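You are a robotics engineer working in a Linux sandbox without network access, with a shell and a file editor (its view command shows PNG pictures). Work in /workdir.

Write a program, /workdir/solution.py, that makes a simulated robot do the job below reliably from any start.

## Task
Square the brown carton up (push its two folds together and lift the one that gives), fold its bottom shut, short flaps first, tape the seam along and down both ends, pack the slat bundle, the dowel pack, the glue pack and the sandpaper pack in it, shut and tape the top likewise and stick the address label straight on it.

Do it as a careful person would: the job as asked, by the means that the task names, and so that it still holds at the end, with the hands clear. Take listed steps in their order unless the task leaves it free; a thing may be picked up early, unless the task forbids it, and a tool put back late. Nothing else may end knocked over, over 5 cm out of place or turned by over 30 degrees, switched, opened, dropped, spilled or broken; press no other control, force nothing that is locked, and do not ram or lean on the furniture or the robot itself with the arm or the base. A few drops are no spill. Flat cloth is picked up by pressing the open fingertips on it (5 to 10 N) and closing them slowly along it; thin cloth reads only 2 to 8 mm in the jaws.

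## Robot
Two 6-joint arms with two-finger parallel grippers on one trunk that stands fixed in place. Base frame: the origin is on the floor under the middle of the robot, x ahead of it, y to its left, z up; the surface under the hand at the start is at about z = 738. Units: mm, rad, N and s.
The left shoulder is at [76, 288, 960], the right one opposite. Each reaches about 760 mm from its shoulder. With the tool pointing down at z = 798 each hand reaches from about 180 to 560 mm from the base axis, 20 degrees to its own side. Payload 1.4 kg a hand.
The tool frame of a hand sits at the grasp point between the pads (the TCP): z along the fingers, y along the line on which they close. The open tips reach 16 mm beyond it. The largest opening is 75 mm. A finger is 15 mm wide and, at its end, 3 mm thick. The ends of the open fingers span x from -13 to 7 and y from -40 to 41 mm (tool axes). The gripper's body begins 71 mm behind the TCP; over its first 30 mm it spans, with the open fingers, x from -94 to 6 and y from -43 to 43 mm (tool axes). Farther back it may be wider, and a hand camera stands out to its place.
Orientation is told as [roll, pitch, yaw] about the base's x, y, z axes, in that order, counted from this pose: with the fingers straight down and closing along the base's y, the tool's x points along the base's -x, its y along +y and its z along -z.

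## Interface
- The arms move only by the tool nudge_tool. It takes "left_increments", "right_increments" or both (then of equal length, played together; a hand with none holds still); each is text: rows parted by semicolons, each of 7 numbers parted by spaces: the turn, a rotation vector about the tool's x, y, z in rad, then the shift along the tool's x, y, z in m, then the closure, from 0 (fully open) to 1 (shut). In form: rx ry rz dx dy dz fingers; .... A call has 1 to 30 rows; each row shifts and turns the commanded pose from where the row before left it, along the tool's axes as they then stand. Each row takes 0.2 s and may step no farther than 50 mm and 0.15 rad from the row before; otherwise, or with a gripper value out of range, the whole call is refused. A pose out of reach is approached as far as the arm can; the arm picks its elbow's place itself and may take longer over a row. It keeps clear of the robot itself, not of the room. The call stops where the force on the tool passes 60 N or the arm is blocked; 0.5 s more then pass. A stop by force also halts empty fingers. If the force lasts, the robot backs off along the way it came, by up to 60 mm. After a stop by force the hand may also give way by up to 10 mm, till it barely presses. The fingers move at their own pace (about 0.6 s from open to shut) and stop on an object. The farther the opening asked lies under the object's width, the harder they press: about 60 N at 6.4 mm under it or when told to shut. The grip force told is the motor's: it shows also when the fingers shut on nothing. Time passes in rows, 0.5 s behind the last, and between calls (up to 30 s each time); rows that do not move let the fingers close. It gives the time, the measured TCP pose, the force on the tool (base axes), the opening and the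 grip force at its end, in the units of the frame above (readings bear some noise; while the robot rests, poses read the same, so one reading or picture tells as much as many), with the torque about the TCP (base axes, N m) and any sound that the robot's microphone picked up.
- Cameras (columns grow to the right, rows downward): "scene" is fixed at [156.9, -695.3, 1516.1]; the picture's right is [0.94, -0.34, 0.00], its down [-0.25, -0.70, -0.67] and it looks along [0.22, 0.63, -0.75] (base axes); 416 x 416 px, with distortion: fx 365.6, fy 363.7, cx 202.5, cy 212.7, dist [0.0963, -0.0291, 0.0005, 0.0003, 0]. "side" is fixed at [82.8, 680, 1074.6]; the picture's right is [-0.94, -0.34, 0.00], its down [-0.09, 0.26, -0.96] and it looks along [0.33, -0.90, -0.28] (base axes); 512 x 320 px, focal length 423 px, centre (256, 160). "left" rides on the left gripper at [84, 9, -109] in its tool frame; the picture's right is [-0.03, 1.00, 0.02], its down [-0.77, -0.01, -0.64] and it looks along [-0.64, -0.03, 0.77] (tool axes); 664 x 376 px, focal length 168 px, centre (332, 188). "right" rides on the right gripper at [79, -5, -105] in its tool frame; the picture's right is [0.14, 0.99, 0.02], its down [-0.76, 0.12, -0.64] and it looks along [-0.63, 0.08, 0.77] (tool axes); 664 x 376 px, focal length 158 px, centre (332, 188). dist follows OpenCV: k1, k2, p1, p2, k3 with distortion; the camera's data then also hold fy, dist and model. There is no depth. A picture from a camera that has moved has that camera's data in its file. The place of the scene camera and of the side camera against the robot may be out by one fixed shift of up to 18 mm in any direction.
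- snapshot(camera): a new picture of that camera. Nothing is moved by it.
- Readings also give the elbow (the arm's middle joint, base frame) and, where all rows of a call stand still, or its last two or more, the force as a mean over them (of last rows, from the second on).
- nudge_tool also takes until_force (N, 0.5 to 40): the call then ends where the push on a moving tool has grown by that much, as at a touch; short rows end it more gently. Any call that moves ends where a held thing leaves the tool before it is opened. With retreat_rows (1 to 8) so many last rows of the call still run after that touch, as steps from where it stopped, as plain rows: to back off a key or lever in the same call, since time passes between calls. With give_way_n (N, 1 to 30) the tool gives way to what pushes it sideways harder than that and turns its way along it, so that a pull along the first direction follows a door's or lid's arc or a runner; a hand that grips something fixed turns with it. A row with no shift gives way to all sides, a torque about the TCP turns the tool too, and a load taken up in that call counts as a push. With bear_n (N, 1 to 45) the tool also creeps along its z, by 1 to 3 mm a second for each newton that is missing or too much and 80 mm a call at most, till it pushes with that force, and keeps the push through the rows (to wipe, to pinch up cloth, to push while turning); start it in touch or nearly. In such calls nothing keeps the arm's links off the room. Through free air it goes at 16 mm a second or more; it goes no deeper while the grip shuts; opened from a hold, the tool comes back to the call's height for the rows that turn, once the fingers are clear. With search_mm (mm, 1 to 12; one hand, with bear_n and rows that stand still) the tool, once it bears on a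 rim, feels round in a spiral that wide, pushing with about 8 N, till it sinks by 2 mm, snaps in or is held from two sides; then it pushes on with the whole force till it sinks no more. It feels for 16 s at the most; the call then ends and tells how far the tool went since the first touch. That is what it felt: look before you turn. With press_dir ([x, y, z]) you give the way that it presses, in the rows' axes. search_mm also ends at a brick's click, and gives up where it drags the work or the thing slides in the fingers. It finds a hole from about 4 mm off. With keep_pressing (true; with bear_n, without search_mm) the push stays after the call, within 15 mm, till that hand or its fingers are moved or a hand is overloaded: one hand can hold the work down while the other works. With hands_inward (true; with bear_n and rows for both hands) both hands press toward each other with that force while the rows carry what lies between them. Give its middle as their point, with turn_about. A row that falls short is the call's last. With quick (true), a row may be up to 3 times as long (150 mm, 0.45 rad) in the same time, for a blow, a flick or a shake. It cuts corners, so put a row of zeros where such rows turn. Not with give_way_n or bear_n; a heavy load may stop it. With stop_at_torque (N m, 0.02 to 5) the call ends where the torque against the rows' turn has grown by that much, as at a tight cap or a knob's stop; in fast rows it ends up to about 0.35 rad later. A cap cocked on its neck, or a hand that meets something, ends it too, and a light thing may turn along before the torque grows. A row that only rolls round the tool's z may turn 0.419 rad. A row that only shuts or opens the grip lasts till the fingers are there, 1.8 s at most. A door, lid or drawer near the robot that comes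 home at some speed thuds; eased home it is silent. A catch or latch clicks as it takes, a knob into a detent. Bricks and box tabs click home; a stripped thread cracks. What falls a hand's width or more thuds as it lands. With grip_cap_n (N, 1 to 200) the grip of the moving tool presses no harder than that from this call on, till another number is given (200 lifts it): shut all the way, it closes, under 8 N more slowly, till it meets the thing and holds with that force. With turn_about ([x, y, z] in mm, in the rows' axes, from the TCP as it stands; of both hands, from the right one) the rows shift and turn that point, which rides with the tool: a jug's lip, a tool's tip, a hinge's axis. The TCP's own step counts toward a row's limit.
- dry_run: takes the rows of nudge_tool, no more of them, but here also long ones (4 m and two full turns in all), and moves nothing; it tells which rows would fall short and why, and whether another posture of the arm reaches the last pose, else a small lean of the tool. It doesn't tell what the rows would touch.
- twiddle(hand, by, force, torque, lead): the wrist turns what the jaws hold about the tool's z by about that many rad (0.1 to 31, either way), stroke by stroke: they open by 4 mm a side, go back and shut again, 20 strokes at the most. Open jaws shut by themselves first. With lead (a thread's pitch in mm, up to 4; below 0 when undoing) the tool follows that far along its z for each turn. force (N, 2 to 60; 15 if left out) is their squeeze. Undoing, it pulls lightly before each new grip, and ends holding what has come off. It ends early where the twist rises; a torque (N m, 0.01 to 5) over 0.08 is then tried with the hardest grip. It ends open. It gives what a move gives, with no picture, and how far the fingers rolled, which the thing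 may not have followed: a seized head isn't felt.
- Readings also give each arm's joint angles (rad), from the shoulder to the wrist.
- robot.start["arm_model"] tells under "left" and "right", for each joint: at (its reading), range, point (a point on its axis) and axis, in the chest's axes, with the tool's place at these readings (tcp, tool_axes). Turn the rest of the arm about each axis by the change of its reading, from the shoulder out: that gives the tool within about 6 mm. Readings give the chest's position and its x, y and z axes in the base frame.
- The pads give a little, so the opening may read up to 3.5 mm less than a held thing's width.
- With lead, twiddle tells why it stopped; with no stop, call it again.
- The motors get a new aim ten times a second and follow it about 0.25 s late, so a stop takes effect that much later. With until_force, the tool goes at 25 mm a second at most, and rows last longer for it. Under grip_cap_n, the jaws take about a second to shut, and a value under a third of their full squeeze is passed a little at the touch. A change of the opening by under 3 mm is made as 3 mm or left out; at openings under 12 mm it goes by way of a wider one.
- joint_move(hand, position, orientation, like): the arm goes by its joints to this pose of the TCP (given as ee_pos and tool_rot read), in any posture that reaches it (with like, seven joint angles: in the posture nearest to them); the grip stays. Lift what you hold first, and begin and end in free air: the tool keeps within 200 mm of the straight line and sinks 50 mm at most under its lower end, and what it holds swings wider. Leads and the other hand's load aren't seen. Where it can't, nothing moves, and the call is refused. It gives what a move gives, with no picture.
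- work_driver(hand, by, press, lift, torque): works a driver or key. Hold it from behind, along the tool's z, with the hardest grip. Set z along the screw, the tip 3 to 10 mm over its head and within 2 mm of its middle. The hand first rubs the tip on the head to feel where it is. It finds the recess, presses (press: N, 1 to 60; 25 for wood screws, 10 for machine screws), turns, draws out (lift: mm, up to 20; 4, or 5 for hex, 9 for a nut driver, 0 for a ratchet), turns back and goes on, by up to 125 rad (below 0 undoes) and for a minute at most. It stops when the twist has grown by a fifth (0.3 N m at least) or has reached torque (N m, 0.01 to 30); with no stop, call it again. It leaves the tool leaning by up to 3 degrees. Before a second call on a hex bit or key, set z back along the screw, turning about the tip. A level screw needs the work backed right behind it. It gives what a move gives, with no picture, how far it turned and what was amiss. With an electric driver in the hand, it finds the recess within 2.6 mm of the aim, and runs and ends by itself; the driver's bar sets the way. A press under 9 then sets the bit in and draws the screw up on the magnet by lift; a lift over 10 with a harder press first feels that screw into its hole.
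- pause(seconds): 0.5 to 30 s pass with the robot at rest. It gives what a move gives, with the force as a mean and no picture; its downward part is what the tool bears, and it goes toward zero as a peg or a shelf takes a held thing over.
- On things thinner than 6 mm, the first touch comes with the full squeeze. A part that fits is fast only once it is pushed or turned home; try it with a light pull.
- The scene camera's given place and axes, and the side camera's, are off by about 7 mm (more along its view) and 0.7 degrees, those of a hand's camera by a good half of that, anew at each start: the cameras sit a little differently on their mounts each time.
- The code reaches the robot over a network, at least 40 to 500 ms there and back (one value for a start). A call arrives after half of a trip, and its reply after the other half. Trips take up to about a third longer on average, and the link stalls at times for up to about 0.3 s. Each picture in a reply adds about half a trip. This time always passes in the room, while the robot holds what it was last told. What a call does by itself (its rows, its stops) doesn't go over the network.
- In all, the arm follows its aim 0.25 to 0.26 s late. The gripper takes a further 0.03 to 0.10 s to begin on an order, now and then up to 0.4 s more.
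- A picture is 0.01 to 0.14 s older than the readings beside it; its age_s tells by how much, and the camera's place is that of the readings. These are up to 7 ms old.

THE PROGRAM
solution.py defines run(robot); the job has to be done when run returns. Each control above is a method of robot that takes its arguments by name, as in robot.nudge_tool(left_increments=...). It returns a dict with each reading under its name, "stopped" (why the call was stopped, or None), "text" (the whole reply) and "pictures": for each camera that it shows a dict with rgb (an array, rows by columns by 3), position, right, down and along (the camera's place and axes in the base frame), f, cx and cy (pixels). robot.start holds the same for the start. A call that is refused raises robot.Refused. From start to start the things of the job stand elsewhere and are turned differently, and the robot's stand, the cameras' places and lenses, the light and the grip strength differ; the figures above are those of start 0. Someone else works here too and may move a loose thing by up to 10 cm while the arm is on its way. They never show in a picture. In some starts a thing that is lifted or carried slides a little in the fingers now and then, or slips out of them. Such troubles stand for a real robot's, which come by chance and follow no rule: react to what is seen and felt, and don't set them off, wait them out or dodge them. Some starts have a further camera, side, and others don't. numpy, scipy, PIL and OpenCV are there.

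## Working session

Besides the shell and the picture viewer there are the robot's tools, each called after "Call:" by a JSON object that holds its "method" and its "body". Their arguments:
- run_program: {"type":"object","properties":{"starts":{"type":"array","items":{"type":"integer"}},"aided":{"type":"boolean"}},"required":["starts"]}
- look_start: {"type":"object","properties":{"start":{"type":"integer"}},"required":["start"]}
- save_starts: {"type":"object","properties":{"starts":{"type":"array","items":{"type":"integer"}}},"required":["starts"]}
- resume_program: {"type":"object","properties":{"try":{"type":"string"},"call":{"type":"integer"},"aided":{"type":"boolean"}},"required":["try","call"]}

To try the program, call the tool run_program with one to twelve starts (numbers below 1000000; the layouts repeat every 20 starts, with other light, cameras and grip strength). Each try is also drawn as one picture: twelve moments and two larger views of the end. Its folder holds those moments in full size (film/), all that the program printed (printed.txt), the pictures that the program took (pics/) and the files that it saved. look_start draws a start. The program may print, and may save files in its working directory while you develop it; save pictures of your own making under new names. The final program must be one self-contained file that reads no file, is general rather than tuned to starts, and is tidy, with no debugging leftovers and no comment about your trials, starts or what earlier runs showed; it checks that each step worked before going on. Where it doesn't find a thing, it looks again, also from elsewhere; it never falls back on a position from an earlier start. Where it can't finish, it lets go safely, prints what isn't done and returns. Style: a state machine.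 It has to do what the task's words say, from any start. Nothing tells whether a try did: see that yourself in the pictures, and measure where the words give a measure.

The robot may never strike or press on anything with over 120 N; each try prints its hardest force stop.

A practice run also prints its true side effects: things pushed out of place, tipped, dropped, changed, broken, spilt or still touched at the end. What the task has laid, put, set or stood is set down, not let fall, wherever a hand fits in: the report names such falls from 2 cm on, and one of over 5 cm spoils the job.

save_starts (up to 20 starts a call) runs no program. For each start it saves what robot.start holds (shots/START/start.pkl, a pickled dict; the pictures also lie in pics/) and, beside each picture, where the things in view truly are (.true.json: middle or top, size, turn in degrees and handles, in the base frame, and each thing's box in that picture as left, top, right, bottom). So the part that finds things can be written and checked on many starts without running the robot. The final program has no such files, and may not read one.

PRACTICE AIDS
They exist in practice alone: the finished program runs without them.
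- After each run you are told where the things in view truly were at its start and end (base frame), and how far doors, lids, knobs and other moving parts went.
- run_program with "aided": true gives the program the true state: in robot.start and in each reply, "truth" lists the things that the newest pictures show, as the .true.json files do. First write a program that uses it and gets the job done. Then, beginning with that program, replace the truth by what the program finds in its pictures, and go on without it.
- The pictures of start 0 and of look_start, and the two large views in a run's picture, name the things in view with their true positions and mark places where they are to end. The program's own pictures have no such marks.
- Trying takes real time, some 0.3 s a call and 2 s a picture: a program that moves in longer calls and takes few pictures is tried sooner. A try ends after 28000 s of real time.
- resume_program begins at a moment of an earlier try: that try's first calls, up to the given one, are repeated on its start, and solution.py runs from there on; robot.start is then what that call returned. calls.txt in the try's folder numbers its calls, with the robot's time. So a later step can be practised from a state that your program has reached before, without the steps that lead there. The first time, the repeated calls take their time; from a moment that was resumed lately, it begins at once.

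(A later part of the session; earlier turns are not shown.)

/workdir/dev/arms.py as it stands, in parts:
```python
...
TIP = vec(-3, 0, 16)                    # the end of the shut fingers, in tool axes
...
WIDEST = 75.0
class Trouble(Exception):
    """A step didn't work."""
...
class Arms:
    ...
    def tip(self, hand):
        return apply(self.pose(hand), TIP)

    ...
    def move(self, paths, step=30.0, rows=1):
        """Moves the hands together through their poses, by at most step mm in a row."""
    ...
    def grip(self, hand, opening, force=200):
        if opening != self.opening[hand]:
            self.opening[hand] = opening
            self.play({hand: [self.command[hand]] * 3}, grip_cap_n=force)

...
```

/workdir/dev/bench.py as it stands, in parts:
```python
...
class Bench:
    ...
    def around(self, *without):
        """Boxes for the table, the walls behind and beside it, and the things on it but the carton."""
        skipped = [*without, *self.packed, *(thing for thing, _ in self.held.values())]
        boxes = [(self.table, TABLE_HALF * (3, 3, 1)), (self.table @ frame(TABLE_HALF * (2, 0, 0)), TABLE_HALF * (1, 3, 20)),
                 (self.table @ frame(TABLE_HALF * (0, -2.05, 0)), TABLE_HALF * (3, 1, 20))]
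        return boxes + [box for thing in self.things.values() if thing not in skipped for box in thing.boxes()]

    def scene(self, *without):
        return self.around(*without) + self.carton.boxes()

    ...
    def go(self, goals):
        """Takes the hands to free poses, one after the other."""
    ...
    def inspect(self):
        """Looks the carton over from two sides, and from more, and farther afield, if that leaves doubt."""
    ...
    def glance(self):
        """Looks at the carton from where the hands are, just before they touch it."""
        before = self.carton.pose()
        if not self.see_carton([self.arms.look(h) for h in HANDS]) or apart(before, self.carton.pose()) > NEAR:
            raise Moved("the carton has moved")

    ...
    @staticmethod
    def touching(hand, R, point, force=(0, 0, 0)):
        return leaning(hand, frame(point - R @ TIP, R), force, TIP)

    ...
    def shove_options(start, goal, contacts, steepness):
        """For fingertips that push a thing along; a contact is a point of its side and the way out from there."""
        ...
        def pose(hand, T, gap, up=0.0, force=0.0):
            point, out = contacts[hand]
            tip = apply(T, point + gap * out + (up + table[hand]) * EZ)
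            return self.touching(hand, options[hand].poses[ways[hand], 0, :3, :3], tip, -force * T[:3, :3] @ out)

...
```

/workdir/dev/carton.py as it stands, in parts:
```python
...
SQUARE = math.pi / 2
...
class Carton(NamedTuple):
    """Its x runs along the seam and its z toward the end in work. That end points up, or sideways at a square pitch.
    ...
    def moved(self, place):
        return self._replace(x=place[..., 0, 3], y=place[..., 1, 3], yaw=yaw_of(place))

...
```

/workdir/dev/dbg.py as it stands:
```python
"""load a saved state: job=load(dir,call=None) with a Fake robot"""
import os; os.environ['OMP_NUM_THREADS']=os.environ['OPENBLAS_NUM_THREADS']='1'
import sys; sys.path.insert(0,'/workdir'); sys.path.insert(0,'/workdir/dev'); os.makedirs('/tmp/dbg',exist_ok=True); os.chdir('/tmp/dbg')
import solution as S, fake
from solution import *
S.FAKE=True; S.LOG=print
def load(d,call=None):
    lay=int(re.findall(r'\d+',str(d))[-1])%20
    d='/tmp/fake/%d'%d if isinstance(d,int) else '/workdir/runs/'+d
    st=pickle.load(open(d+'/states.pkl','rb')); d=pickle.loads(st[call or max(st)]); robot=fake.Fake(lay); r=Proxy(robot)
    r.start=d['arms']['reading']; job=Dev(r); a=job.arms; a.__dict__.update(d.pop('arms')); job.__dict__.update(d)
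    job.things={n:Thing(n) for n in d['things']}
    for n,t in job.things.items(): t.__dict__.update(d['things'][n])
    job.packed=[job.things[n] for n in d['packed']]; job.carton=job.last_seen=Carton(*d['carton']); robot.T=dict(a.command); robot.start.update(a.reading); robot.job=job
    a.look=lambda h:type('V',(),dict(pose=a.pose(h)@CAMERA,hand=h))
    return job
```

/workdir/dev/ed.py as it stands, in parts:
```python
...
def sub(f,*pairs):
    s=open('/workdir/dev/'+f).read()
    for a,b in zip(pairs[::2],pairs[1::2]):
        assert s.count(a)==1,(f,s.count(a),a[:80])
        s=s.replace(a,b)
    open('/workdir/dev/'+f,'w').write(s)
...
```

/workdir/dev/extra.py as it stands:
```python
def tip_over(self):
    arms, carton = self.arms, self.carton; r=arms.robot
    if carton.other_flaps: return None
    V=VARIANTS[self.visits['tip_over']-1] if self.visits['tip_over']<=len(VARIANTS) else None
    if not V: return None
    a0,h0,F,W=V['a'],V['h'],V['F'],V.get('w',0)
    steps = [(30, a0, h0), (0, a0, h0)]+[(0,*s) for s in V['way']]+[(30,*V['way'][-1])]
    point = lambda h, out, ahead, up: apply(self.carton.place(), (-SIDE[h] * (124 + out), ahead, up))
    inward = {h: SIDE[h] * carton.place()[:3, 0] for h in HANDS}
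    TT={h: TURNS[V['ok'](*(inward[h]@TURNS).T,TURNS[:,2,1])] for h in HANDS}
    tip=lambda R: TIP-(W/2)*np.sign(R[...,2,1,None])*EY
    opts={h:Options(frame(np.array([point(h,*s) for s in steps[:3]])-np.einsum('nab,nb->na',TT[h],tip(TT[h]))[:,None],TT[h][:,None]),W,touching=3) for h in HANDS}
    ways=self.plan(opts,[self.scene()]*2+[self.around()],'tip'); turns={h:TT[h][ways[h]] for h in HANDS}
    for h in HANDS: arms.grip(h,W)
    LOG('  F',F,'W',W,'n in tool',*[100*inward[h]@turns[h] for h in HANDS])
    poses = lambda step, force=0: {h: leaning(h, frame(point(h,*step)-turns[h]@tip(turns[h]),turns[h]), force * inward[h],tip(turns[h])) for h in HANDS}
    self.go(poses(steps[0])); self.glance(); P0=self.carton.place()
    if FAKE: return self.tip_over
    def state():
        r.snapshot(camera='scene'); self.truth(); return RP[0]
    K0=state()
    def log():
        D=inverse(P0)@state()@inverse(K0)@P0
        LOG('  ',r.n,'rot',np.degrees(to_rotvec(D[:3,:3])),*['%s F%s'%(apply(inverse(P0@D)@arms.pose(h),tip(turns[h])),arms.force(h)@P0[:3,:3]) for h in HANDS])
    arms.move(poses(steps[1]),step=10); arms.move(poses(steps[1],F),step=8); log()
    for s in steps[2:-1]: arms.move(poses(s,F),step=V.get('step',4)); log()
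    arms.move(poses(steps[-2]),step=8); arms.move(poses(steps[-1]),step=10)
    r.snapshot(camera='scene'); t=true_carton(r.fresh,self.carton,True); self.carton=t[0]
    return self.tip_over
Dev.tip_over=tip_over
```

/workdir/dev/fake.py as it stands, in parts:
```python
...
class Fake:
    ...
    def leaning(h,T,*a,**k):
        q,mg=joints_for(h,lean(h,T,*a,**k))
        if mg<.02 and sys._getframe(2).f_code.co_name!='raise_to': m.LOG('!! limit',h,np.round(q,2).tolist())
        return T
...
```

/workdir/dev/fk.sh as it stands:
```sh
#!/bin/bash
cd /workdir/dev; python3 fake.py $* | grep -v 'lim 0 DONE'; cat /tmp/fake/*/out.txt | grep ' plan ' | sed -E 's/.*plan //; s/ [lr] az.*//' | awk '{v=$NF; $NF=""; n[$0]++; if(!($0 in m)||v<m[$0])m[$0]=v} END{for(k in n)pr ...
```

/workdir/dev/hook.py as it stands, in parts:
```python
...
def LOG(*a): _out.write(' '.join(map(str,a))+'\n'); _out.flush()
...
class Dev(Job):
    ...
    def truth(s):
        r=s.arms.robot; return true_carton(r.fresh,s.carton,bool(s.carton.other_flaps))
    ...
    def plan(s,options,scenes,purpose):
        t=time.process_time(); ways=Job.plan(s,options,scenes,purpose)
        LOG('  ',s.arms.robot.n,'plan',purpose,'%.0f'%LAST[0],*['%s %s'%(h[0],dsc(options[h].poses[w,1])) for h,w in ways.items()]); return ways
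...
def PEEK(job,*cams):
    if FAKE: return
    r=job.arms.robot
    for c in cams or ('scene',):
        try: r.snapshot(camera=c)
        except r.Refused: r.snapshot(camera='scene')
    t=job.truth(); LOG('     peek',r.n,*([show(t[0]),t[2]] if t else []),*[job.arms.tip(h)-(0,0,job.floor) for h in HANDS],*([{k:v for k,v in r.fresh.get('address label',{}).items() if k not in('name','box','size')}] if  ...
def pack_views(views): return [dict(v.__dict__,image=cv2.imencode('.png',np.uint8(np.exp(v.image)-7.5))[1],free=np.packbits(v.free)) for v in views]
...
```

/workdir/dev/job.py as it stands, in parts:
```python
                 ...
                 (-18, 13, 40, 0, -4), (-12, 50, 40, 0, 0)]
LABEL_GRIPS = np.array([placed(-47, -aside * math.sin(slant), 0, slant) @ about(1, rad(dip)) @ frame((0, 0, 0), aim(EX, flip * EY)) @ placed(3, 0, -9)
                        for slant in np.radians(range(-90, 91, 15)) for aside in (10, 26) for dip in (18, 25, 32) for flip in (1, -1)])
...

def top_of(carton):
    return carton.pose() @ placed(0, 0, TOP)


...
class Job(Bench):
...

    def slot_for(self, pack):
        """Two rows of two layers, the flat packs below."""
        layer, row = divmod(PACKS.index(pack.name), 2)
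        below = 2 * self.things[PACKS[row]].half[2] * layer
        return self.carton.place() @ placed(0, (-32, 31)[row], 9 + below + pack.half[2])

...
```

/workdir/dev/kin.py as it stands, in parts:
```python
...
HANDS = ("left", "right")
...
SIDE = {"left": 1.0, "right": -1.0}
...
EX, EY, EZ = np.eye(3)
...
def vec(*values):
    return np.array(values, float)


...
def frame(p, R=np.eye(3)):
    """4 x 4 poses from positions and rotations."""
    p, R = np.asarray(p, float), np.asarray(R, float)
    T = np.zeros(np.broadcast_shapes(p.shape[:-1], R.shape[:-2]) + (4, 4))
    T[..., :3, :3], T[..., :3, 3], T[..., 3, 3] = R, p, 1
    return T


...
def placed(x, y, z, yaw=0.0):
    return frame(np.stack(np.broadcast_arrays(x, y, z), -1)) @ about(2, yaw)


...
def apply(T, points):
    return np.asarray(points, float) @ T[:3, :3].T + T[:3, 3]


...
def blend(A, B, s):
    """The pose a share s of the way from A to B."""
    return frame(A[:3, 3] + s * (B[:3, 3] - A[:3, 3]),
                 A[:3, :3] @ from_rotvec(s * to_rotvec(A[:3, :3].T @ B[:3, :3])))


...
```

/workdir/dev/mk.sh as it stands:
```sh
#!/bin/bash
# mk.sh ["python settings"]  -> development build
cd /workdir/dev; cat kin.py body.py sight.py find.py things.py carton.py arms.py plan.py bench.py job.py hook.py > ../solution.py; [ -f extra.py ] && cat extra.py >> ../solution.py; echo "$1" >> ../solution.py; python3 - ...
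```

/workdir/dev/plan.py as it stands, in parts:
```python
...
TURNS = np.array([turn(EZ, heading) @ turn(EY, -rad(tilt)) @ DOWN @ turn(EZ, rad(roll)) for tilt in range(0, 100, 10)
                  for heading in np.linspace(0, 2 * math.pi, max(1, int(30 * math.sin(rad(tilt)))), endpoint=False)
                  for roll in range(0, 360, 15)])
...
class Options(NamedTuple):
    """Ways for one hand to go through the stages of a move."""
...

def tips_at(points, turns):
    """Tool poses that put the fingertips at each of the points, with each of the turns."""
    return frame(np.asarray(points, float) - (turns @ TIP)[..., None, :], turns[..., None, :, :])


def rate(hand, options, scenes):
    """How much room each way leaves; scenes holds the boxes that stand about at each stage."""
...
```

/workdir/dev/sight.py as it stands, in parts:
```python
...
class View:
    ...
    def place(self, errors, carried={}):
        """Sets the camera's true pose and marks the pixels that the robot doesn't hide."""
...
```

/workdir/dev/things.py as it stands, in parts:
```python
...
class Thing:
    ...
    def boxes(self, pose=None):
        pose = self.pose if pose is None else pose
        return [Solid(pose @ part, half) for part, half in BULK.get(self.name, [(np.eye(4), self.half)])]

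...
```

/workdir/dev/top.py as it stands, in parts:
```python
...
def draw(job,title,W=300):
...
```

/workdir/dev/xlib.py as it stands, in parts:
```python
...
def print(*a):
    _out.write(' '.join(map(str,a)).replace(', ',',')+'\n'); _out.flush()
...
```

Call:
{"method": "resume_program", "body": {"try": "060_start46", "call": 732, "aided": true}}

```text
start 46: the program ran to its end; ended at 1586 s after 51 calls; force stops 0; side effects: none; picture: runs/062_start46/film.png
truly, at the start (base frame, mm): brown carton middle [379.0, 44.0, 732.0], turned -64.0 degrees; slat bundle middle [357.0, 212.0, 742.0], turned 23.0 degrees; brown carton inside top [339.0, 24.0, 819.0], turned -64.0 degrees; dowel pack middle [404.0, 449.0, 747.0], turned 153.0 degrees; glue pack middle [506.0, 299.0, 748.0], turned -84.0 degrees; sandpaper pack middle [604.0, 135.0, 743.0], turned 83.0 degrees; address label middle [661.0, -267.0, 805.0], turned -80.0 degrees; brown carton left bottom flap middle [283.0, 36.0, 739.0], turned to 0.0 degrees (shut 90.0, open 0.0); brown carton front bottom flap middle [295.0, 3.0, 732.0], turned to 0.0 degrees (shut 90.0, open 0.0); brown carton left wall middle [364.0, 75.0, 739.0], turned to 2.0 degrees (shut 90.0, open 0.0); brown carton back bottom flap middle [368.0, -150.0, 742.0], turned to 0.0 degrees (shut 90.0, open 0.0); brown carton back wall middle [453.0, -110.0, 742.0], turned to 178.0 degrees (shut 90.0, open 0.0); brown carton left top flap middle [445.0, 114.0, 739.0], turned to 0.0 degrees (shut 90.0, open 0.0); brown carton front top flap middle [464.0, 84.0, 732.0], turned to 0.0 degrees (shut 90.0, open 0.0); brown carton back top flap middle [537.0, -69.0, 742.0], turned to 0.0 degrees (shut 90.0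, open 0.0); red tape gun middle [412.0, -320.0, 759.0], turned 8.0 degrees
truly, at the end (base frame, mm): brown carton middle [447.0, 41.0, 867.0], turned 117.0 degrees; slat bundle middle [329.0, 527.0, 742.0], turned 29.0 degrees; brown carton inside top [370.0, 1.0, 911.0], turned 117.0 degrees; dowel pack middle [450.0, 473.0, 747.0], turned 120.0 degrees; glue pack middle [549.0, 300.0, 748.0], turned -90.0 degrees; sandpaper pack middle [551.0, 455.0, 743.0], turned 90.0 degrees; address label middle [661.0, -267.0, 805.0], turned -80.0 degrees; brown carton right wall middle [312.0, 112.0, 867.0], turned to 88.1 degrees (shut 90.0, open 0.0); brown carton left wall middle [424.0, -105.0, 867.0], turned to 88.1 degrees (shut 90.0, open 0.0); brown carton left bottom flap middle [406.0, -66.0, 909.0], turned to 96.2 degrees (shut 90.0, open 0.0); brown carton right bottom flap middle [331.0, 73.0, 913.0], turned to 91.3 degrees (shut 90.0, open 0.0); brown carton back bottom flap middle [329.0, -14.0, 918.0], turned to 88.6 degrees (shut 90.0, open 0.0); brown carton right top flap middle [313.0, 112.0, 777.0], turned to 0.0 degrees (shut 90.0, open 0.0); brown carton back wall middle [290.0, -34.0, 867.0], turned to 91.9 degrees (shut 90.0, open 0.0); brown carton left top flap middle [424.0, -104.0, 777.0], turned to 0.8 degrees (shut 90.0, open 0.0); brown carton front bottom flap middle [409.0, 21.0, 917.0], turned to 90.2 degrees (shut 90.0, open 0.0)
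truly, parts that move: brown carton left bottom flap turns from 90 (shut) to 0 (open) degrees: 0 at the start, 0 to 96.2 on the way, 96.2 at the end; brown carton front bottom flap turns from 90 (shut) to 0 (open) degrees: 0 at the start, 0 to 90.3 on the way, 90.2 at the end; brown carton left wall turns from 90 (shut) to 0 (open) degrees: 2 at the start, 2 to 88.1 on the way, 88.1 at the end; brown carton back bottom flap turns from 90 (shut) to 0 (open) degrees: 0 at the start, 0 to 88.7 on the way, 88.6 at the end; brown carton back wall turns from 90 (shut) to 0 (open) degrees: 178 at the start, 91.9 to 178 on the way, 91.9 at the end; brown carton left top flap turns from 90 (shut) to 0 (open) degrees: 0 at the start, 0 to 0.8 on the way, 0.8 at the end; brown carton front top flap turns from 90 (shut) to 0 (open) degrees: 0 at the start, 0 to 0 on the way, 0 at the end; brown carton back top flap turns from 90 (shut) to 0 (open) degrees: 0 at the start, 0 to 1.5 on the way, 0.8 at the end
```

```bash
cd /workdir/dev; sed -e 's/-0\b/0/g' ../runs/062_start46/out.txt | grep -v -e == -e plan | cut -c1-130
```

```text
  F 12 W 0 n in tool [-37 -47 81] [40 -36 84]
   738 glance C(357 -2 y-63 p0 s3|86 96 92 96) q0.69
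   742 rot [0 0 1] [-124 -54 122] F[-11 -1 0] [125 -60 129] F[11 0 0]
   744 rot [0 -2 2] [-123 -41 148] F[-9 -1 -1] [125 -53 152] F[9 -1 0]
   746 rot [0 -1 2] [-124 -57 120] F[-13 1 0] [126 -63 128] F[10 0 0]
  F 7 W 0 n in tool [-66 11 75] [78 -4 62]
   754 glance C(366 2 y-62 p0 s2|97 101 92 86) q0.69
   758 rot [0 0 0] [-127 -50 119] F[-7 1 0] [128 -56 130] F[7 -1 0]
   760 rot [0 0 1] [-126 -31 148] F[-7 0 -1] [129 -39 157] F[7 -1 0]
   762 rot [0 0 1] [-128 -48 117] F[-9 1 0] [128 -56 130] F[7 0 0]
  F 4 W 75 n in tool [-29 -55 79] [59 52 62]
   772 glance C(367 7 y-62 p0 s1|96 102 91 85) q0.46 !! true C(365 2 y-62 p0 s2|96 90 91 89) 
   776 rot [0 0 0] [-122 -61 154] F[-3 0 0] [129 -61 161] F[4 -1 0]
   778 rot [-11 0 -2] [-122 -60 153] F[-3 -1 -1] [129 -61 163] F[2 -1 -1]
   780 rot [0 0 -1] [-122 -62 153] F[-3 2 0] [129 -61 161] F[4 0 2]
DONE
```

```bash
cd /workdir/dev; mv extra.py x_pad.py
cat > /tmp/e.py <<'E'
import sys; sys.path.insert(0,'/workdir/dev')
from ed import *
s=open('/workdir/dev/job.py').read()
a=s.index('    def tip_over(self):'); b=s.index('    def slot_for')
s=s[:a]+'''    def tip_over(self):
        """Lifts the carton by its ends, off its middle, between the pads of the lower fingers, so that it swings onto its side."""
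        arms, carton = self.arms, self.carton
        if carton.other_flaps:
            return self.stand_up
        point = lambda h, out, ahead, up: apply(self.carton.place(), (-SIDE[h] * (124 + out), ahead, up))
        lying = lambda c: Carton(0, 0, self.floor, 0, SQUARE, other_flaps=SQUARE).moved(c.place() @ placed(0, -12, 0))
        inward, options = {h: SIDE[h] * carton.place()[:3, 0] for h in HANDS}, {}
        for h in HANDS:
            (_, across, along), upright = (inward[h] @ TURNS).T, TURNS[:, 2, 1]
            turns = TURNS[(along > 0.55) & (np.abs(upright) > 0.75) & (upright * across > 0.3) & (np.abs(across) < 0.58)]
            options[h] = Options(tips_at([point(h, *step) for step in TIPPING], turns, lower_pad(turns)), WIDEST, touching=3)
        scenes = [self.scene()] * 2 + [self.around()] * 3 + [self.around() + lying(carton).boxes()] * 2
        turns = {h: options[h].poses[way, 0, :3, :3] for h, way in self.plan(options, scenes, "turn the carton over").items()}
        poses = lambda steps, force=0.0: {h: [self.touching(h, turns[h], point(h, *step), force * inward[h], lower_pad(turns[h])) for step in steps]
                                          for h in HANDS}
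        span = lambda: -sum(apply(arms.pose(h), lower_pad(turns[h])) @ inward[h] for h in HANDS)
        for hand in HANDS:
            arms.grip(hand, WIDEST)
        self.go({h: path[0] for h, path in poses(TIPPING[:1]).items()})
        self.glance()
        arms.move(poses(TIPPING[:2]), step=10)
        arms.move(poses(TIPPING[1:2], 4.5), step=8)
        length = span()
        arms.move(poses(TIPPING[2:3], 4.5), step=4)
        PEEK(self, "scene"); LOG("   span", length, span())
        if span() < length - 10:
            raise Trouble("the carton has slipped out")
        arms.move(poses(TIPPING[3:6], 4.5), step=5)
        PEEK(self, "scene")
        arms.move(poses(TIPPING[5:]), step=8)
        self.carton = lying(self.carton)
        self.inspect()
        return self.tip_over

'''+s[b:]
open('/workdir/dev/job.py','w').write(s)
sub('job.py','LABEL_GRIPS = np','''# The pads' way as the carton is turned over: out from its end, ahead of its middle and above the table.
TIPPING = [(30, -64, 146), (0, -64, 146), (0, -50, 234), (0, -46, 202), (0, -6, 170), (0, -2, 150), (30, -2, 150)]
LABEL_GRIPS = np''')
sub('job.py','def top_of(carton):','''def lower_pad(turns):
    return TIP - np.sign(turns[..., 2, 1, None]) * EY * WIDEST / 2


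def top_of(carton):''')
sub('plan.py','def tips_at(points, turns):','def tips_at(points, turns, tip=TIP):')
sub('plan.py','(turns @ TIP)[..., None, :]','(turns @ tip[..., None]).swapaxes(-1, -2)')
sub('bench.py','''force=(0, 0, 0)):
        return leaning(hand, frame(point - R @ TIP, R), force, TIP)''','''force=(0, 0, 0), tip=TIP):
        return leaning(hand, frame(point - R @ tip, R), force, tip)''')
sub('hook.py',"t=job.truth(); LOG('     peek',r.n,","t=job.truth(); LOG('     peek',r.n,*(['axis %.0f'%np.degrees(math.acos(-RP[0][2,2]))] if t else []),")
E
python3 /tmp/e.py; ./mk.sh ""; ./fk.sh; echo; grep -h 'plan turn the carton over' /tmp/fake/*/out.txt | awk '{printf "%s ",$7}'; ./mk.sh "RESUME=('/workdir/runs/060_start46',732,None); STOP=('pack',0)"
```

```text
1 == withdraw call 594 t 0 cpu 31 lim 2 DONE
7 == withdraw call 625 t 0 cpu 34 lim 3 DONE
14 == recover call 52 t 0 cpu 3 lim 0 STOP recover
crease a flap 152/17; push it along 107/20; fold the flaps 171/9; pack the slat bundle 19/17; tape the seam 76/13; take the label 19/53; move the slat bundle 19/39; press the label 19/17; pack the glue pack 19/30; move the glue pack 15/33; turn the carton over 19/26; move the carton 43/15; move the dowel pack 16/24; move the sandpaper pack 15/34; pack the dowel pack 19/33; pack the sandpaper pack 19/36; move the tape gun 28/24; 
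26 26 26 26 26 26 26 26 26 26 26 26 26 26 26 26 26 26 26 
```

Call:
{"method": "resume_program", "body": {"try": "060_start46", "call": 732, "aided": true}}

```text
start 46: the program ran to its end; ended at 1575 s after 31 calls; force stops 0; side effects: none; picture: runs/063_start46/film.png
truly, at the start (base frame, mm): brown carton middle [379.0, 44.0, 732.0], turned -64.0 degrees; slat bundle middle [357.0, 212.0, 742.0], turned 23.0 degrees; brown carton inside top [339.0, 24.0, 819.0], turned -64.0 degrees; dowel pack middle [404.0, 449.0, 747.0], turned 153.0 degrees; glue pack middle [506.0, 299.0, 748.0], turned -84.0 degrees; sandpaper pack middle [604.0, 135.0, 743.0], turned 83.0 degrees; address label middle [661.0, -267.0, 805.0], turned -80.0 degrees; brown carton left bottom flap middle [283.0, 36.0, 739.0], turned to 0.0 degrees (shut 90.0, open 0.0); brown carton front bottom flap middle [295.0, 3.0, 732.0], turned to 0.0 degrees (shut 90.0, open 0.0); brown carton left wall middle [364.0, 75.0, 739.0], turned to 2.0 degrees (shut 90.0, open 0.0); brown carton back bottom flap middle [368.0, -150.0, 742.0], turned to 0.0 degrees (shut 90.0, open 0.0); brown carton back wall middle [453.0, -110.0, 742.0], turned to 178.0 degrees (shut 90.0, open 0.0); brown carton left top flap middle [445.0, 114.0, 739.0], turned to 0.0 degrees (shut 90.0, open 0.0); brown carton front top flap middle [464.0, 84.0, 732.0], turned to 0.0 degrees (shut 90.0, open 0.0); brown carton back top flap middle [537.0, -69.0, 742.0], turned to 0.0 degrees (shut 90.0, open 0.0); red tape gun middle [412.0, -320.0, 759.0], turned 8.0 degrees
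truly, at the end (base frame, mm): brown carton middle [306.0, -55.0, 783.0], turned 114.0 degrees; slat bundle middle [329.0, 527.0, 742.0], turned 29.0 degrees; dowel pack middle [450.0, 473.0, 747.0], turned 120.0 degrees; glue pack middle [549.0, 300.0, 748.0], turned -90.0 degrees; sandpaper pack middle [551.0, 455.0, 743.0], turned 90.0 degrees; address label middle [661.0, -267.0, 805.0], turned -80.0 degrees; brown carton back top flap middle [462.0, 21.0, 880.0], turned to -3.6 degrees (shut 90.0, open 0.0); brown carton right top flap middle [333.0, 92.0, 875.0], turned to 1.4 degrees (shut 90.0, open 0.0); brown carton front top flap middle [303.0, -56.0, 876.0], turned to -0.5 degrees (shut 90.0, open 0.0); brown carton left top flap middle [432.0, -129.0, 875.0], turned to 0.8 degrees (shut 90.0, open 0.0); brown carton back wall middle [462.0, 21.0, 787.0], turned to 91.9 degrees (shut 90.0, open 0.0); brown carton right wall middle [334.0, 94.0, 785.0], turned to 88.1 degrees (shut 90.0, open 0.0); red tape gun middle [421.0, -327.0, 759.0], turned 47.0 degrees; brown carton left wall middle [434.0, -128.0, 785.0], turned to 88.1 degrees (shut 90.0, open 0.0); brown carton left bottom flap middle [416.0, -89.0, 740.0], turned to 92.7 degrees (shut 90.0, open 0.0); brown carton right bottom flap middle [354.0, 56.0, 738.0], turned to 90.0 degrees (shut 90.0, open 0.0)
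truly, parts that move: brown carton left bottom flap turns from 90 (shut) to 0 (open) degrees: 0 at the start, 0 to 96.2 on the way, 92.7 at the end; brown carton front bottom flap turns from 90 (shut) to 0 (open) degrees: 0 at the start, 0 to 90.3 on the way, 90.2 at the end; brown carton left wall turns from 90 (shut) to 0 (open) degrees: 2 at the start, 2 to 88.1 on the way, 88.1 at the end; brown carton back bottom flap turns from 90 (shut) to 0 (open) degrees: 0 at the start, 0 to 88.7 on the way, 88.7 at the end; brown carton back wall turns from 90 (shut) to 0 (open) degrees: 178 at the start, 91.9 to 178 on the way, 91.9 at the end; brown carton left top flap turns from 90 (shut) to 0 (open) degrees: 0 at the start, 0 to 0.8 on the way, 0.8 at the end; brown carton front top flap turns from 90 (shut) to 0 (open) degrees: 0 at the start, -0.5 to 0.5 on the way, -0.5 at the end; brown carton back top flap turns from 90 (shut) to 0 (open) degrees: 0 at the start, -18.4 to 1.5 on the way, -3.6 at the end
```

```bash
cd /workdir/dev; sed -e 's/-0\b/0/g' ../runs/063_start46/out.txt | grep -v -e == -e plan | cut -c1-130; for i in 1 7; do grep -B2 '!!' /tmp/fake/$i/out.txt | cut -c1-130; done; tail -5 /tmp/fake/14/out.txt | cut -c1-200
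```

```text
   737 glance C(361 -1 y-65 p0 s1|90 94 92 87) q0.50
     peek 741 axis 71 C(325 -22 y111 p90 s2|90 89 95 87) TILT 19  [277 72 256] [370 -116 263]
   span 250.43785878715536 250.13663926698717
     peek 743 axis 90 C(349 -10 y110 p90 s2|90 89 95 90)  [321 92 183] [416 -95 190]
   748 inspect C(349 -5 y-69 p90 s-2|2 1 1 0) q0.71
   753 glance C(349 -11 y-72 p90 s-1|2 -1 1 1) q0.54
   763 inspect C(384 -15 y-66 p0 s-3|1 -1 3 -3) q0.64
STOP pack
== pack call 361 t 0 cpu 20
   361 plan pack the dowel pack 33 l az0 tilt0 cam[-8 -6 0]
   >> 369 !! limit left [0.78, 1.03, 0.53, 1.52, 1.64, -0.35]
   >> 372 !! limit left [0.78, 1.03, 0.53, 1.52, 1.64, -0.35]
== clear_space call 68 t 0 cpu 4
== square call 68 t 0 cpu 4
!! limit left [-0.35, 1.22, 0.89, 1.54, 0.87, -0.72]
   >> 102 !! limit left [-0.35, 1.21, 0.89, 1.52, 0.87, -0.72]
   >> 106 !! limit left [-0.33, 1.16, 0.92, 1.52, 0.88, -0.76]
== clear_space call 52 t 0 cpu 2
== lay_out call 52 t 0 cpu 2
TROUBLE 52 lay_out there is no room to push it along 6 slide_carton>shove>plan>plan
== recover call 52 t 0 cpu 3
STOP recover
```

```bash
cd /workdir/dev; ./mk.sh ""; grep -v '== clear' /tmp/fake/14/out.txt | sed -e 's/ cam\[[^]]*\]//g' | cut -c1-130 | head -12; cat top.py | head -20 | cut -c1-200; cat rb.py | cut -c1-220
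```

```text
== survey call 0 t 0 cpu 0
== choose_places call 14 t 0 cpu 1
   floor 734.1 C(200 -220 y-120 p90 s88|0 0 0 0) flat(380 0 y-90) work(380 -10 y-65)
   14 plan move the slat bundle 48 l az-38 tilt15
   24 plan move the sandpaper pack 61 r az0 tilt0
   34 plan push it along 30 r az0 tilt30
   42 plan move the dowel pack 58 l az-74 tilt15
== lay_out call 52 t 0 cpu 2
TROUBLE 52 lay_out there is no room to push it along 6 slide_carton>shove>plan>plan
== recover call 52 t 0 cpu 3
STOP recover
"""top.py STATE [strips] dirs... : top views at the first start of a state -> pics/z.png"""
from dbg import *
def draw(job,title,W=300):
    k=W/1400; im=np.full((int(800*k),W,3),255,np.uint8)
    def poly(T,h,c,t=1):
        p=apply(T,np.array([(-1,-1,0),(1,-1,0),(1,1,0),(-1,1,0)])*h); cv2.polylines(im,[np.int32(np.c_[W/2-p[:,1]*k,(800-p[:,0])*k]*16)],True,c,t,cv2.LINE_AA,4)
    poly(job.table,TABLE_HALF,(120,120,120)); poly(*TRUNK[0],(0,0,0))
    for T,h in job.work_zones() if job.places else []: poly(T,h,(200,230,200))
    col={'tape gun':(0,0,220),'slat bundle':(0,170,200),'dowel pack':(0,140,0),'glue pack':(220,60,0),'sandpaper pack':(0,110,255)}
    for n,t in job.things.items():
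        for b in t.boxes()[:1 if n=='leaflet' else 9]: poly(*b,col.get(n,(160,0,160)))
    poly(*job.footprint(job.carton),(30,70,120)); cv2.putText(im,title,(2,12),0,.45,(0,0,0)); return im
def at(d,state):
    p='/tmp/fake/%d'%d if isinstance(d,int) else '/workdir/runs/'+d
    st=pickle.load(open(p+'/states.pkl','rb')); c=[k for k in sorted(st) if pickle.loads(st[k])['state']==state or state=='square' and pickle.loads(st[k])['state']=='clear_space'][-1 if state!='square
    return load(d,c[0] if c else None)
if __name__=='__main__':
    ds=[int(a) if a.isdigit() else a for a in sys.argv[2:]] or range(20); ims=[draw(at(d,sys.argv[1]),str(d),300 if len(ds)>4 else 500) for d in ds]; c=min(4,len(ims))
    while len(ims)%c: ims.append(ims[0]*0)
    cv2.imwrite('/workdir/pics/z.png',np.vstack([np.hstack(ims[i:i+c]) for i in range(0,len(ims),c)]))
"""rb.py LAYOUT state[,state] : plan ratings under perturbed carton places"""
from dbg import *
from multiprocessing import Pool
class Out(Exception): pass
def one(a):
    lay,n,c=a; row=[]
    for dx,dy,yaw in [(0,0,0),(25,0,0),(-25,0,0),(0,30,0),(0,-30,0),(0,0,10),(0,0,-10),(-20,25,0),(20,-25,0)]:
        s=load(lay,c); k=s.carton; s.carton=k._replace(x=k.x+dx,y=k.y+dy,yaw=k.yaw+rad(yaw)); S.LOG=lambda *a:0
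        def plan(o,sc,p):
            r,w=choose(o,sc); raise Out(p,r,' '.join(h[0]+dsc(o[h].poses[w[h],1]).split(' cam')[0] for h in w))
        s.plan=plan
        try: getattr(s,n)()
        except Out as e: row.append(e.args)
    if row: return '%s %d %s %s  %s'%(n,c,row[0][0][:6],' '.join('%3d'%r[1] for r in row),row[0][2])
if __name__=='__main__':
    lay=int(sys.argv[1]); L=[l.split() for l in open('/tmp/fake/%d/out.txt'%lay) if l.startswith('==')]
    print('0 +x -x +y -y +yaw -yaw -x+y +x-y')
    for r in Pool(2).map(one,[(lay,a[1],int(a[3])) for a,b in zip(L,L[1:]) if a[1] in sys.argv[2].split(',') and a[3]!=b[3]],1):
        if r: print(r)
```

```bash
cd /workdir/dev; cat > /tmp/g.py <<'E'
import sys; sys.path.insert(0,'/workdir/dev')
from top import *
cv2.imwrite('/workdir/pics/z.png',np.hstack([draw(load(14,c),str(c),450) for c in (14,52)]))
s=load(14,52); carton=s.carton; start=carton.place()
for share in (1,.6,.3):
  goal=blend(start,s.places['flat'],share); row=[]
  for ahead in (0, 35, -35, 70, -70, 100, 115):
    contacts={h: (vec(-SIDE[h] * 204, ahead, 0.5), -SIDE[h] * EX) for h in HANDS}
    o,st=s.shove_options(start,goal,contacts,.7); sc=[s.around()+carton.moved(T).boxes() for T in st]
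    row.append('%d: %.0f %.0f'%(ahead,*[rate(h,o[h],sc).max() for h in HANDS]))
  print(share,row)
E
python3 /tmp/g.py
```

```text
1 ['0: 29 -0', '35: 29 -0', '-35: 29 -1', '70: 29 6', '-70: 29 -0', '100: 29 6', '115: 29 -0']
0.6 ['0: 29 -1', '35: 29 -0', '-35: 29 -0', '70: 29 5', '-70: 29 -0', '100: 29 8', '115: 29 14']
0.3 ['0: 29 -0', '35: 29 -0', '-35: 29 -0', '70: 29 3', '-70: 29 -0', '100: 29 7', '115: 29 7']
```

View /workdir/pics/z.png

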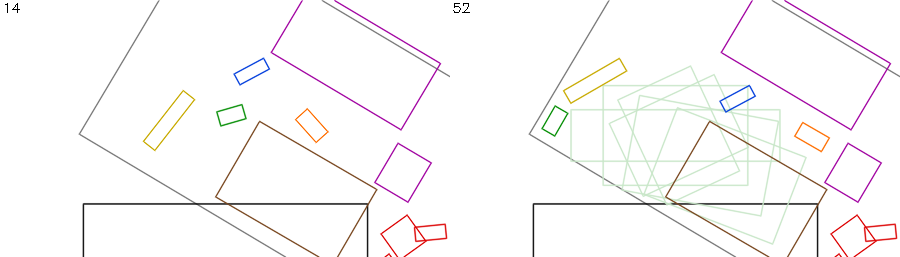

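```bash
cd /workdir/dev; for d in ../runs/060_*; do awk -v n=$(basename $d) '/floor.*flat/{printf "%s %s %s %s -> %s %s %s:", substr(n,10),$3,$4,$5,$11,$12,$13} /^==/{s=$2} s=="lay_out" && / inspect /{printf " %s %s %s",$3,$4,$5} s=="square" && !f{f=1; print ""}' $d/out.txt; done; echo; for d in ../runs/060_start4[056] ../runs/060_start51; do awk '/^==/{s=$2; if(s=="tape"&&f){printf " |"; f=0}} (s=="turn_round"||s=="take_label") && / inspect /{printf " %s,%s,%s",substr($3,3),$4,$5; f=1} END{print ""}' $d/out.txt; done; awk '/^==/{s=$2} (s=="fold_long"||s=="fold_short"||s=="stand_up") && / inspect /{printf "%s %s %s %s %s %s %s %s\n",substr(s,6,1),substr($3,3),$4,$5,$7,$8,$9,$10}' ../runs/060_start46/out.txt | sed 's/s-\?[0-9]*|//' | paste - - -
```

```text
40 C(314 -214 y-94 -> flat(380 0 y-90): C(378 8 y-90
41 C(410 40 y-53 -> flat(400 40 y-90): C(401 38 y-91
42 C(290 -91 y-100 -> flat(400 60 y-85):43 C(449 39 y-58 -> flat(340 80 y-90): C(340 78 y-91
45 C(250 -69 y-89 -> flat(320 80 y-90): C(324 85 y-90
46 C(414 -34 y-64 -> flat(360 100 y-85): C(363 103 y-85
47 C(302 -218 y-114 -> flat(380 0 y-100): C(380 -1 y-9951 C(376 -207 y-74 -> flat(380 0 y-90): C(380 2 y-90

 374,-14,y33 381,-5,y123 | 366,-15,y27 372,-14,y117 |
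 355,22,y-163 360,20,y115 354,24,y111 | 359,19,y-163 359,21,y109 |
 382,-10,y-159 373,-8,y114 | 378,-15,y-160 391,-11,y109 |
 375,-12,y30 380,-7,y121 | 377,-7,y25 397,-6,y114 |
_ 313 114 y-78 -1 -10 0 3)	_ 380 -7 y-66 1 -4 -1 -1)	s 377 -7 y-64 25 -5 1 -1)
s 381 -8 y-65 27 -6 27 1)	s 345 65 y-66 24 -4 61 -0)	_ 383 -10 y-65 25 -6 61 -1)
s 379 -12 y-66 70 -6 61 0)	s 377 -13 y-67 94 -7 97 -0)	l 380 -13 y-67 92 -6 97 43)
l 378 -14 y-69 92 25 97 43)	l 373 -20 y-67 92 27 97 41)	l 360 -22 y-66 92 27 97 41)
l 347 -24 y-65 92 26 96 41)	l 335 -27 y-64 91 27 96 40)	_ 380 -10 y-66 92 27 94 42)
l 379 -11 y-65 92 49 94 41)	l 370 -16 y-66 92 50 94 53)	_ 377 -17 y-66 -0 -2 3 1)
s 391 -26 y-67 22 -3 1 -1)	s 390 -26 y-67 26 -4 26 -0)	s 388 -29 y-67 63 -3 26 -0)
s 352 51 y-65 63 -3 55 0)	_ 383 -7 y-66 63 -5 55 0)	l 381 -9 y-67 88 -4 78 23)
l 380 -9 y-69 83 23 83 19)	l 386 -4 y-69 86 25 86 48)	l 375 -9 y-67 86 26 86 48)
l 377 -15 y-67 86 52 85 48)		
```

```bash
cd /workdir/dev; grep 'plan fold the' ../runs/060_start46/out.txt | sed 's/plan fold the flaps//' | head -9 | cut -c1-100; cat > pf.py <<'E'
"""pf.py RUNDIR [calls]: tips in the carton's frame during push_flaps"""
import sys,re,numpy as np
d='/workdir/runs/'+sys.argv[1]; O=open(d+'/out.txt').read().split('\n'); M={int(l.split()[0]):l for l in open(d+'/moves.txt')}
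for i,l in enumerate(O):
    if 'plan fold the' in l and (len(sys.argv)<3 or l.split()[0] in sys.argv[2:]):
        g=[x for x in O[i:] if 'glance' in x][0]; c=int(g.split()[0]); x,y,yaw=map(float,re.findall(r'C\((\S+) (\S+) y(\S+)',g)[0]); a=np.radians(yaw)
        R=np.array([[np.cos(a),np.sin(a),0],[-np.sin(a),np.cos(a),0],[0,0,1]]); print(l.split()[0],g.split('|')[1].split(')')[0],'->',[x for x in O[i:] if 'inspect' in x][0].split('|')[1].split(')')[0])
        for k in range(c+1,c+int(__import__('os').environ.get('N',2))):
            if k in M:
                out=[]
                for h,p,e,F in re.findall(r'([lr]) \[(.*?)\] e\[(.*?)\] F\[(.*?)\]',M[k]):
                    v=lambda s:np.array(s.split(),float); out.append('%s %s F%s'%(h,np.int32(np.round(R@(v(p)-(x,y,0)))),np.int32(np.round(R@v(F)))))
                print('   ',k,*out)
E
python3 pf.py 060_start46 | head -20
```

```text
   204  27 l az-65 tilt50 cam[-0 7 -7] r az58 tilt60 cam[-3 -4 -9]
   233  27 l az0 tilt30 cam[-6 -7 -4] r az82 tilt50 cam[-6 -5 -7]
   246  13 l az0 tilt30 cam[-8 5 -4] r az72 tilt10 cam[-7 -7 -2]
   290  27 l az-86 tilt60 cam[-7 3 -6] r az0 tilt50 cam[-6 3 -7]
   304  27 l az-86 tilt60 cam[-7 3 -6] r az0 tilt50 cam[-6 3 -7]
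   316  27 l az-86 tilt60 cam[-7 3 -6] r az0 tilt50 cam[-6 3 -7]
   328  27 l az-86 tilt60 cam[-7 3 -6] r az0 tilt50 cam[-6 3 -7]
   354  27 l az-82 tilt50 cam[-9 -3 2] r az0 tilt50 cam[-6 3 -7]
   367  27 l az-98 tilt50 cam[-3 -6 7] r az14 tilt60 cam[2 -10 0]
204 29 -6 25 0 -> 24 -4 61 -0
    212 l [-84 -15 149] F[1 0 3] r [126   0 168] F[0 0 0]
233 22 -9 61 3 -> 70 -6 61 0
    239 l [-127   -2  169] F[-1  0  0] r [ 73   1 166] F[0 2 4]
246 69 -10 60 2 -> 94 -7 97 -0
    251 l [-96  -5 143] F[ 4 -1  1] r [ 95   0 142] F[-3  0  1]
290 92 26 99 41 -> 92 27 97 41
    297 l [ 12  68 207] F[-1  7  6] r [   1 -103  164] F[ 0 -3  2]
304 92 27 98 42 -> 92 27 97 41
    309 l [ 14  69 206] F[-2  6  8] r [   1 -106  164] F[ 0 -3  1]
316 92 27 98 42 -> 92 26 96 41
    321 l [ 16  70 207] F[-1  6  8] r [   3 -103  166] F[ 0 -5  2]
328 92 27 98 43 -> 91 27 96 40
    333 l [ 17  70 207] F[1 6 6] r [   3 -103  167] F[ 1 -5  2]
354 93 26 97 42 -> 92 49 94 41
    360 l [  5  32 197] F[-1  0  7] r [ -3 -94 173] F[1 0 0]
367 92 50 94 44 -> 92 50 94 53
    372 l [  7  90 171] F[ 0 -1  0] r [ -8 -29 192] F[-1  0  5]
945 26 -3 28 -1 -> 63 -3 26 -0
    952 l [-127    5   81] F[1 0 0] r [71 -3 90] F[-2  1  4]
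```

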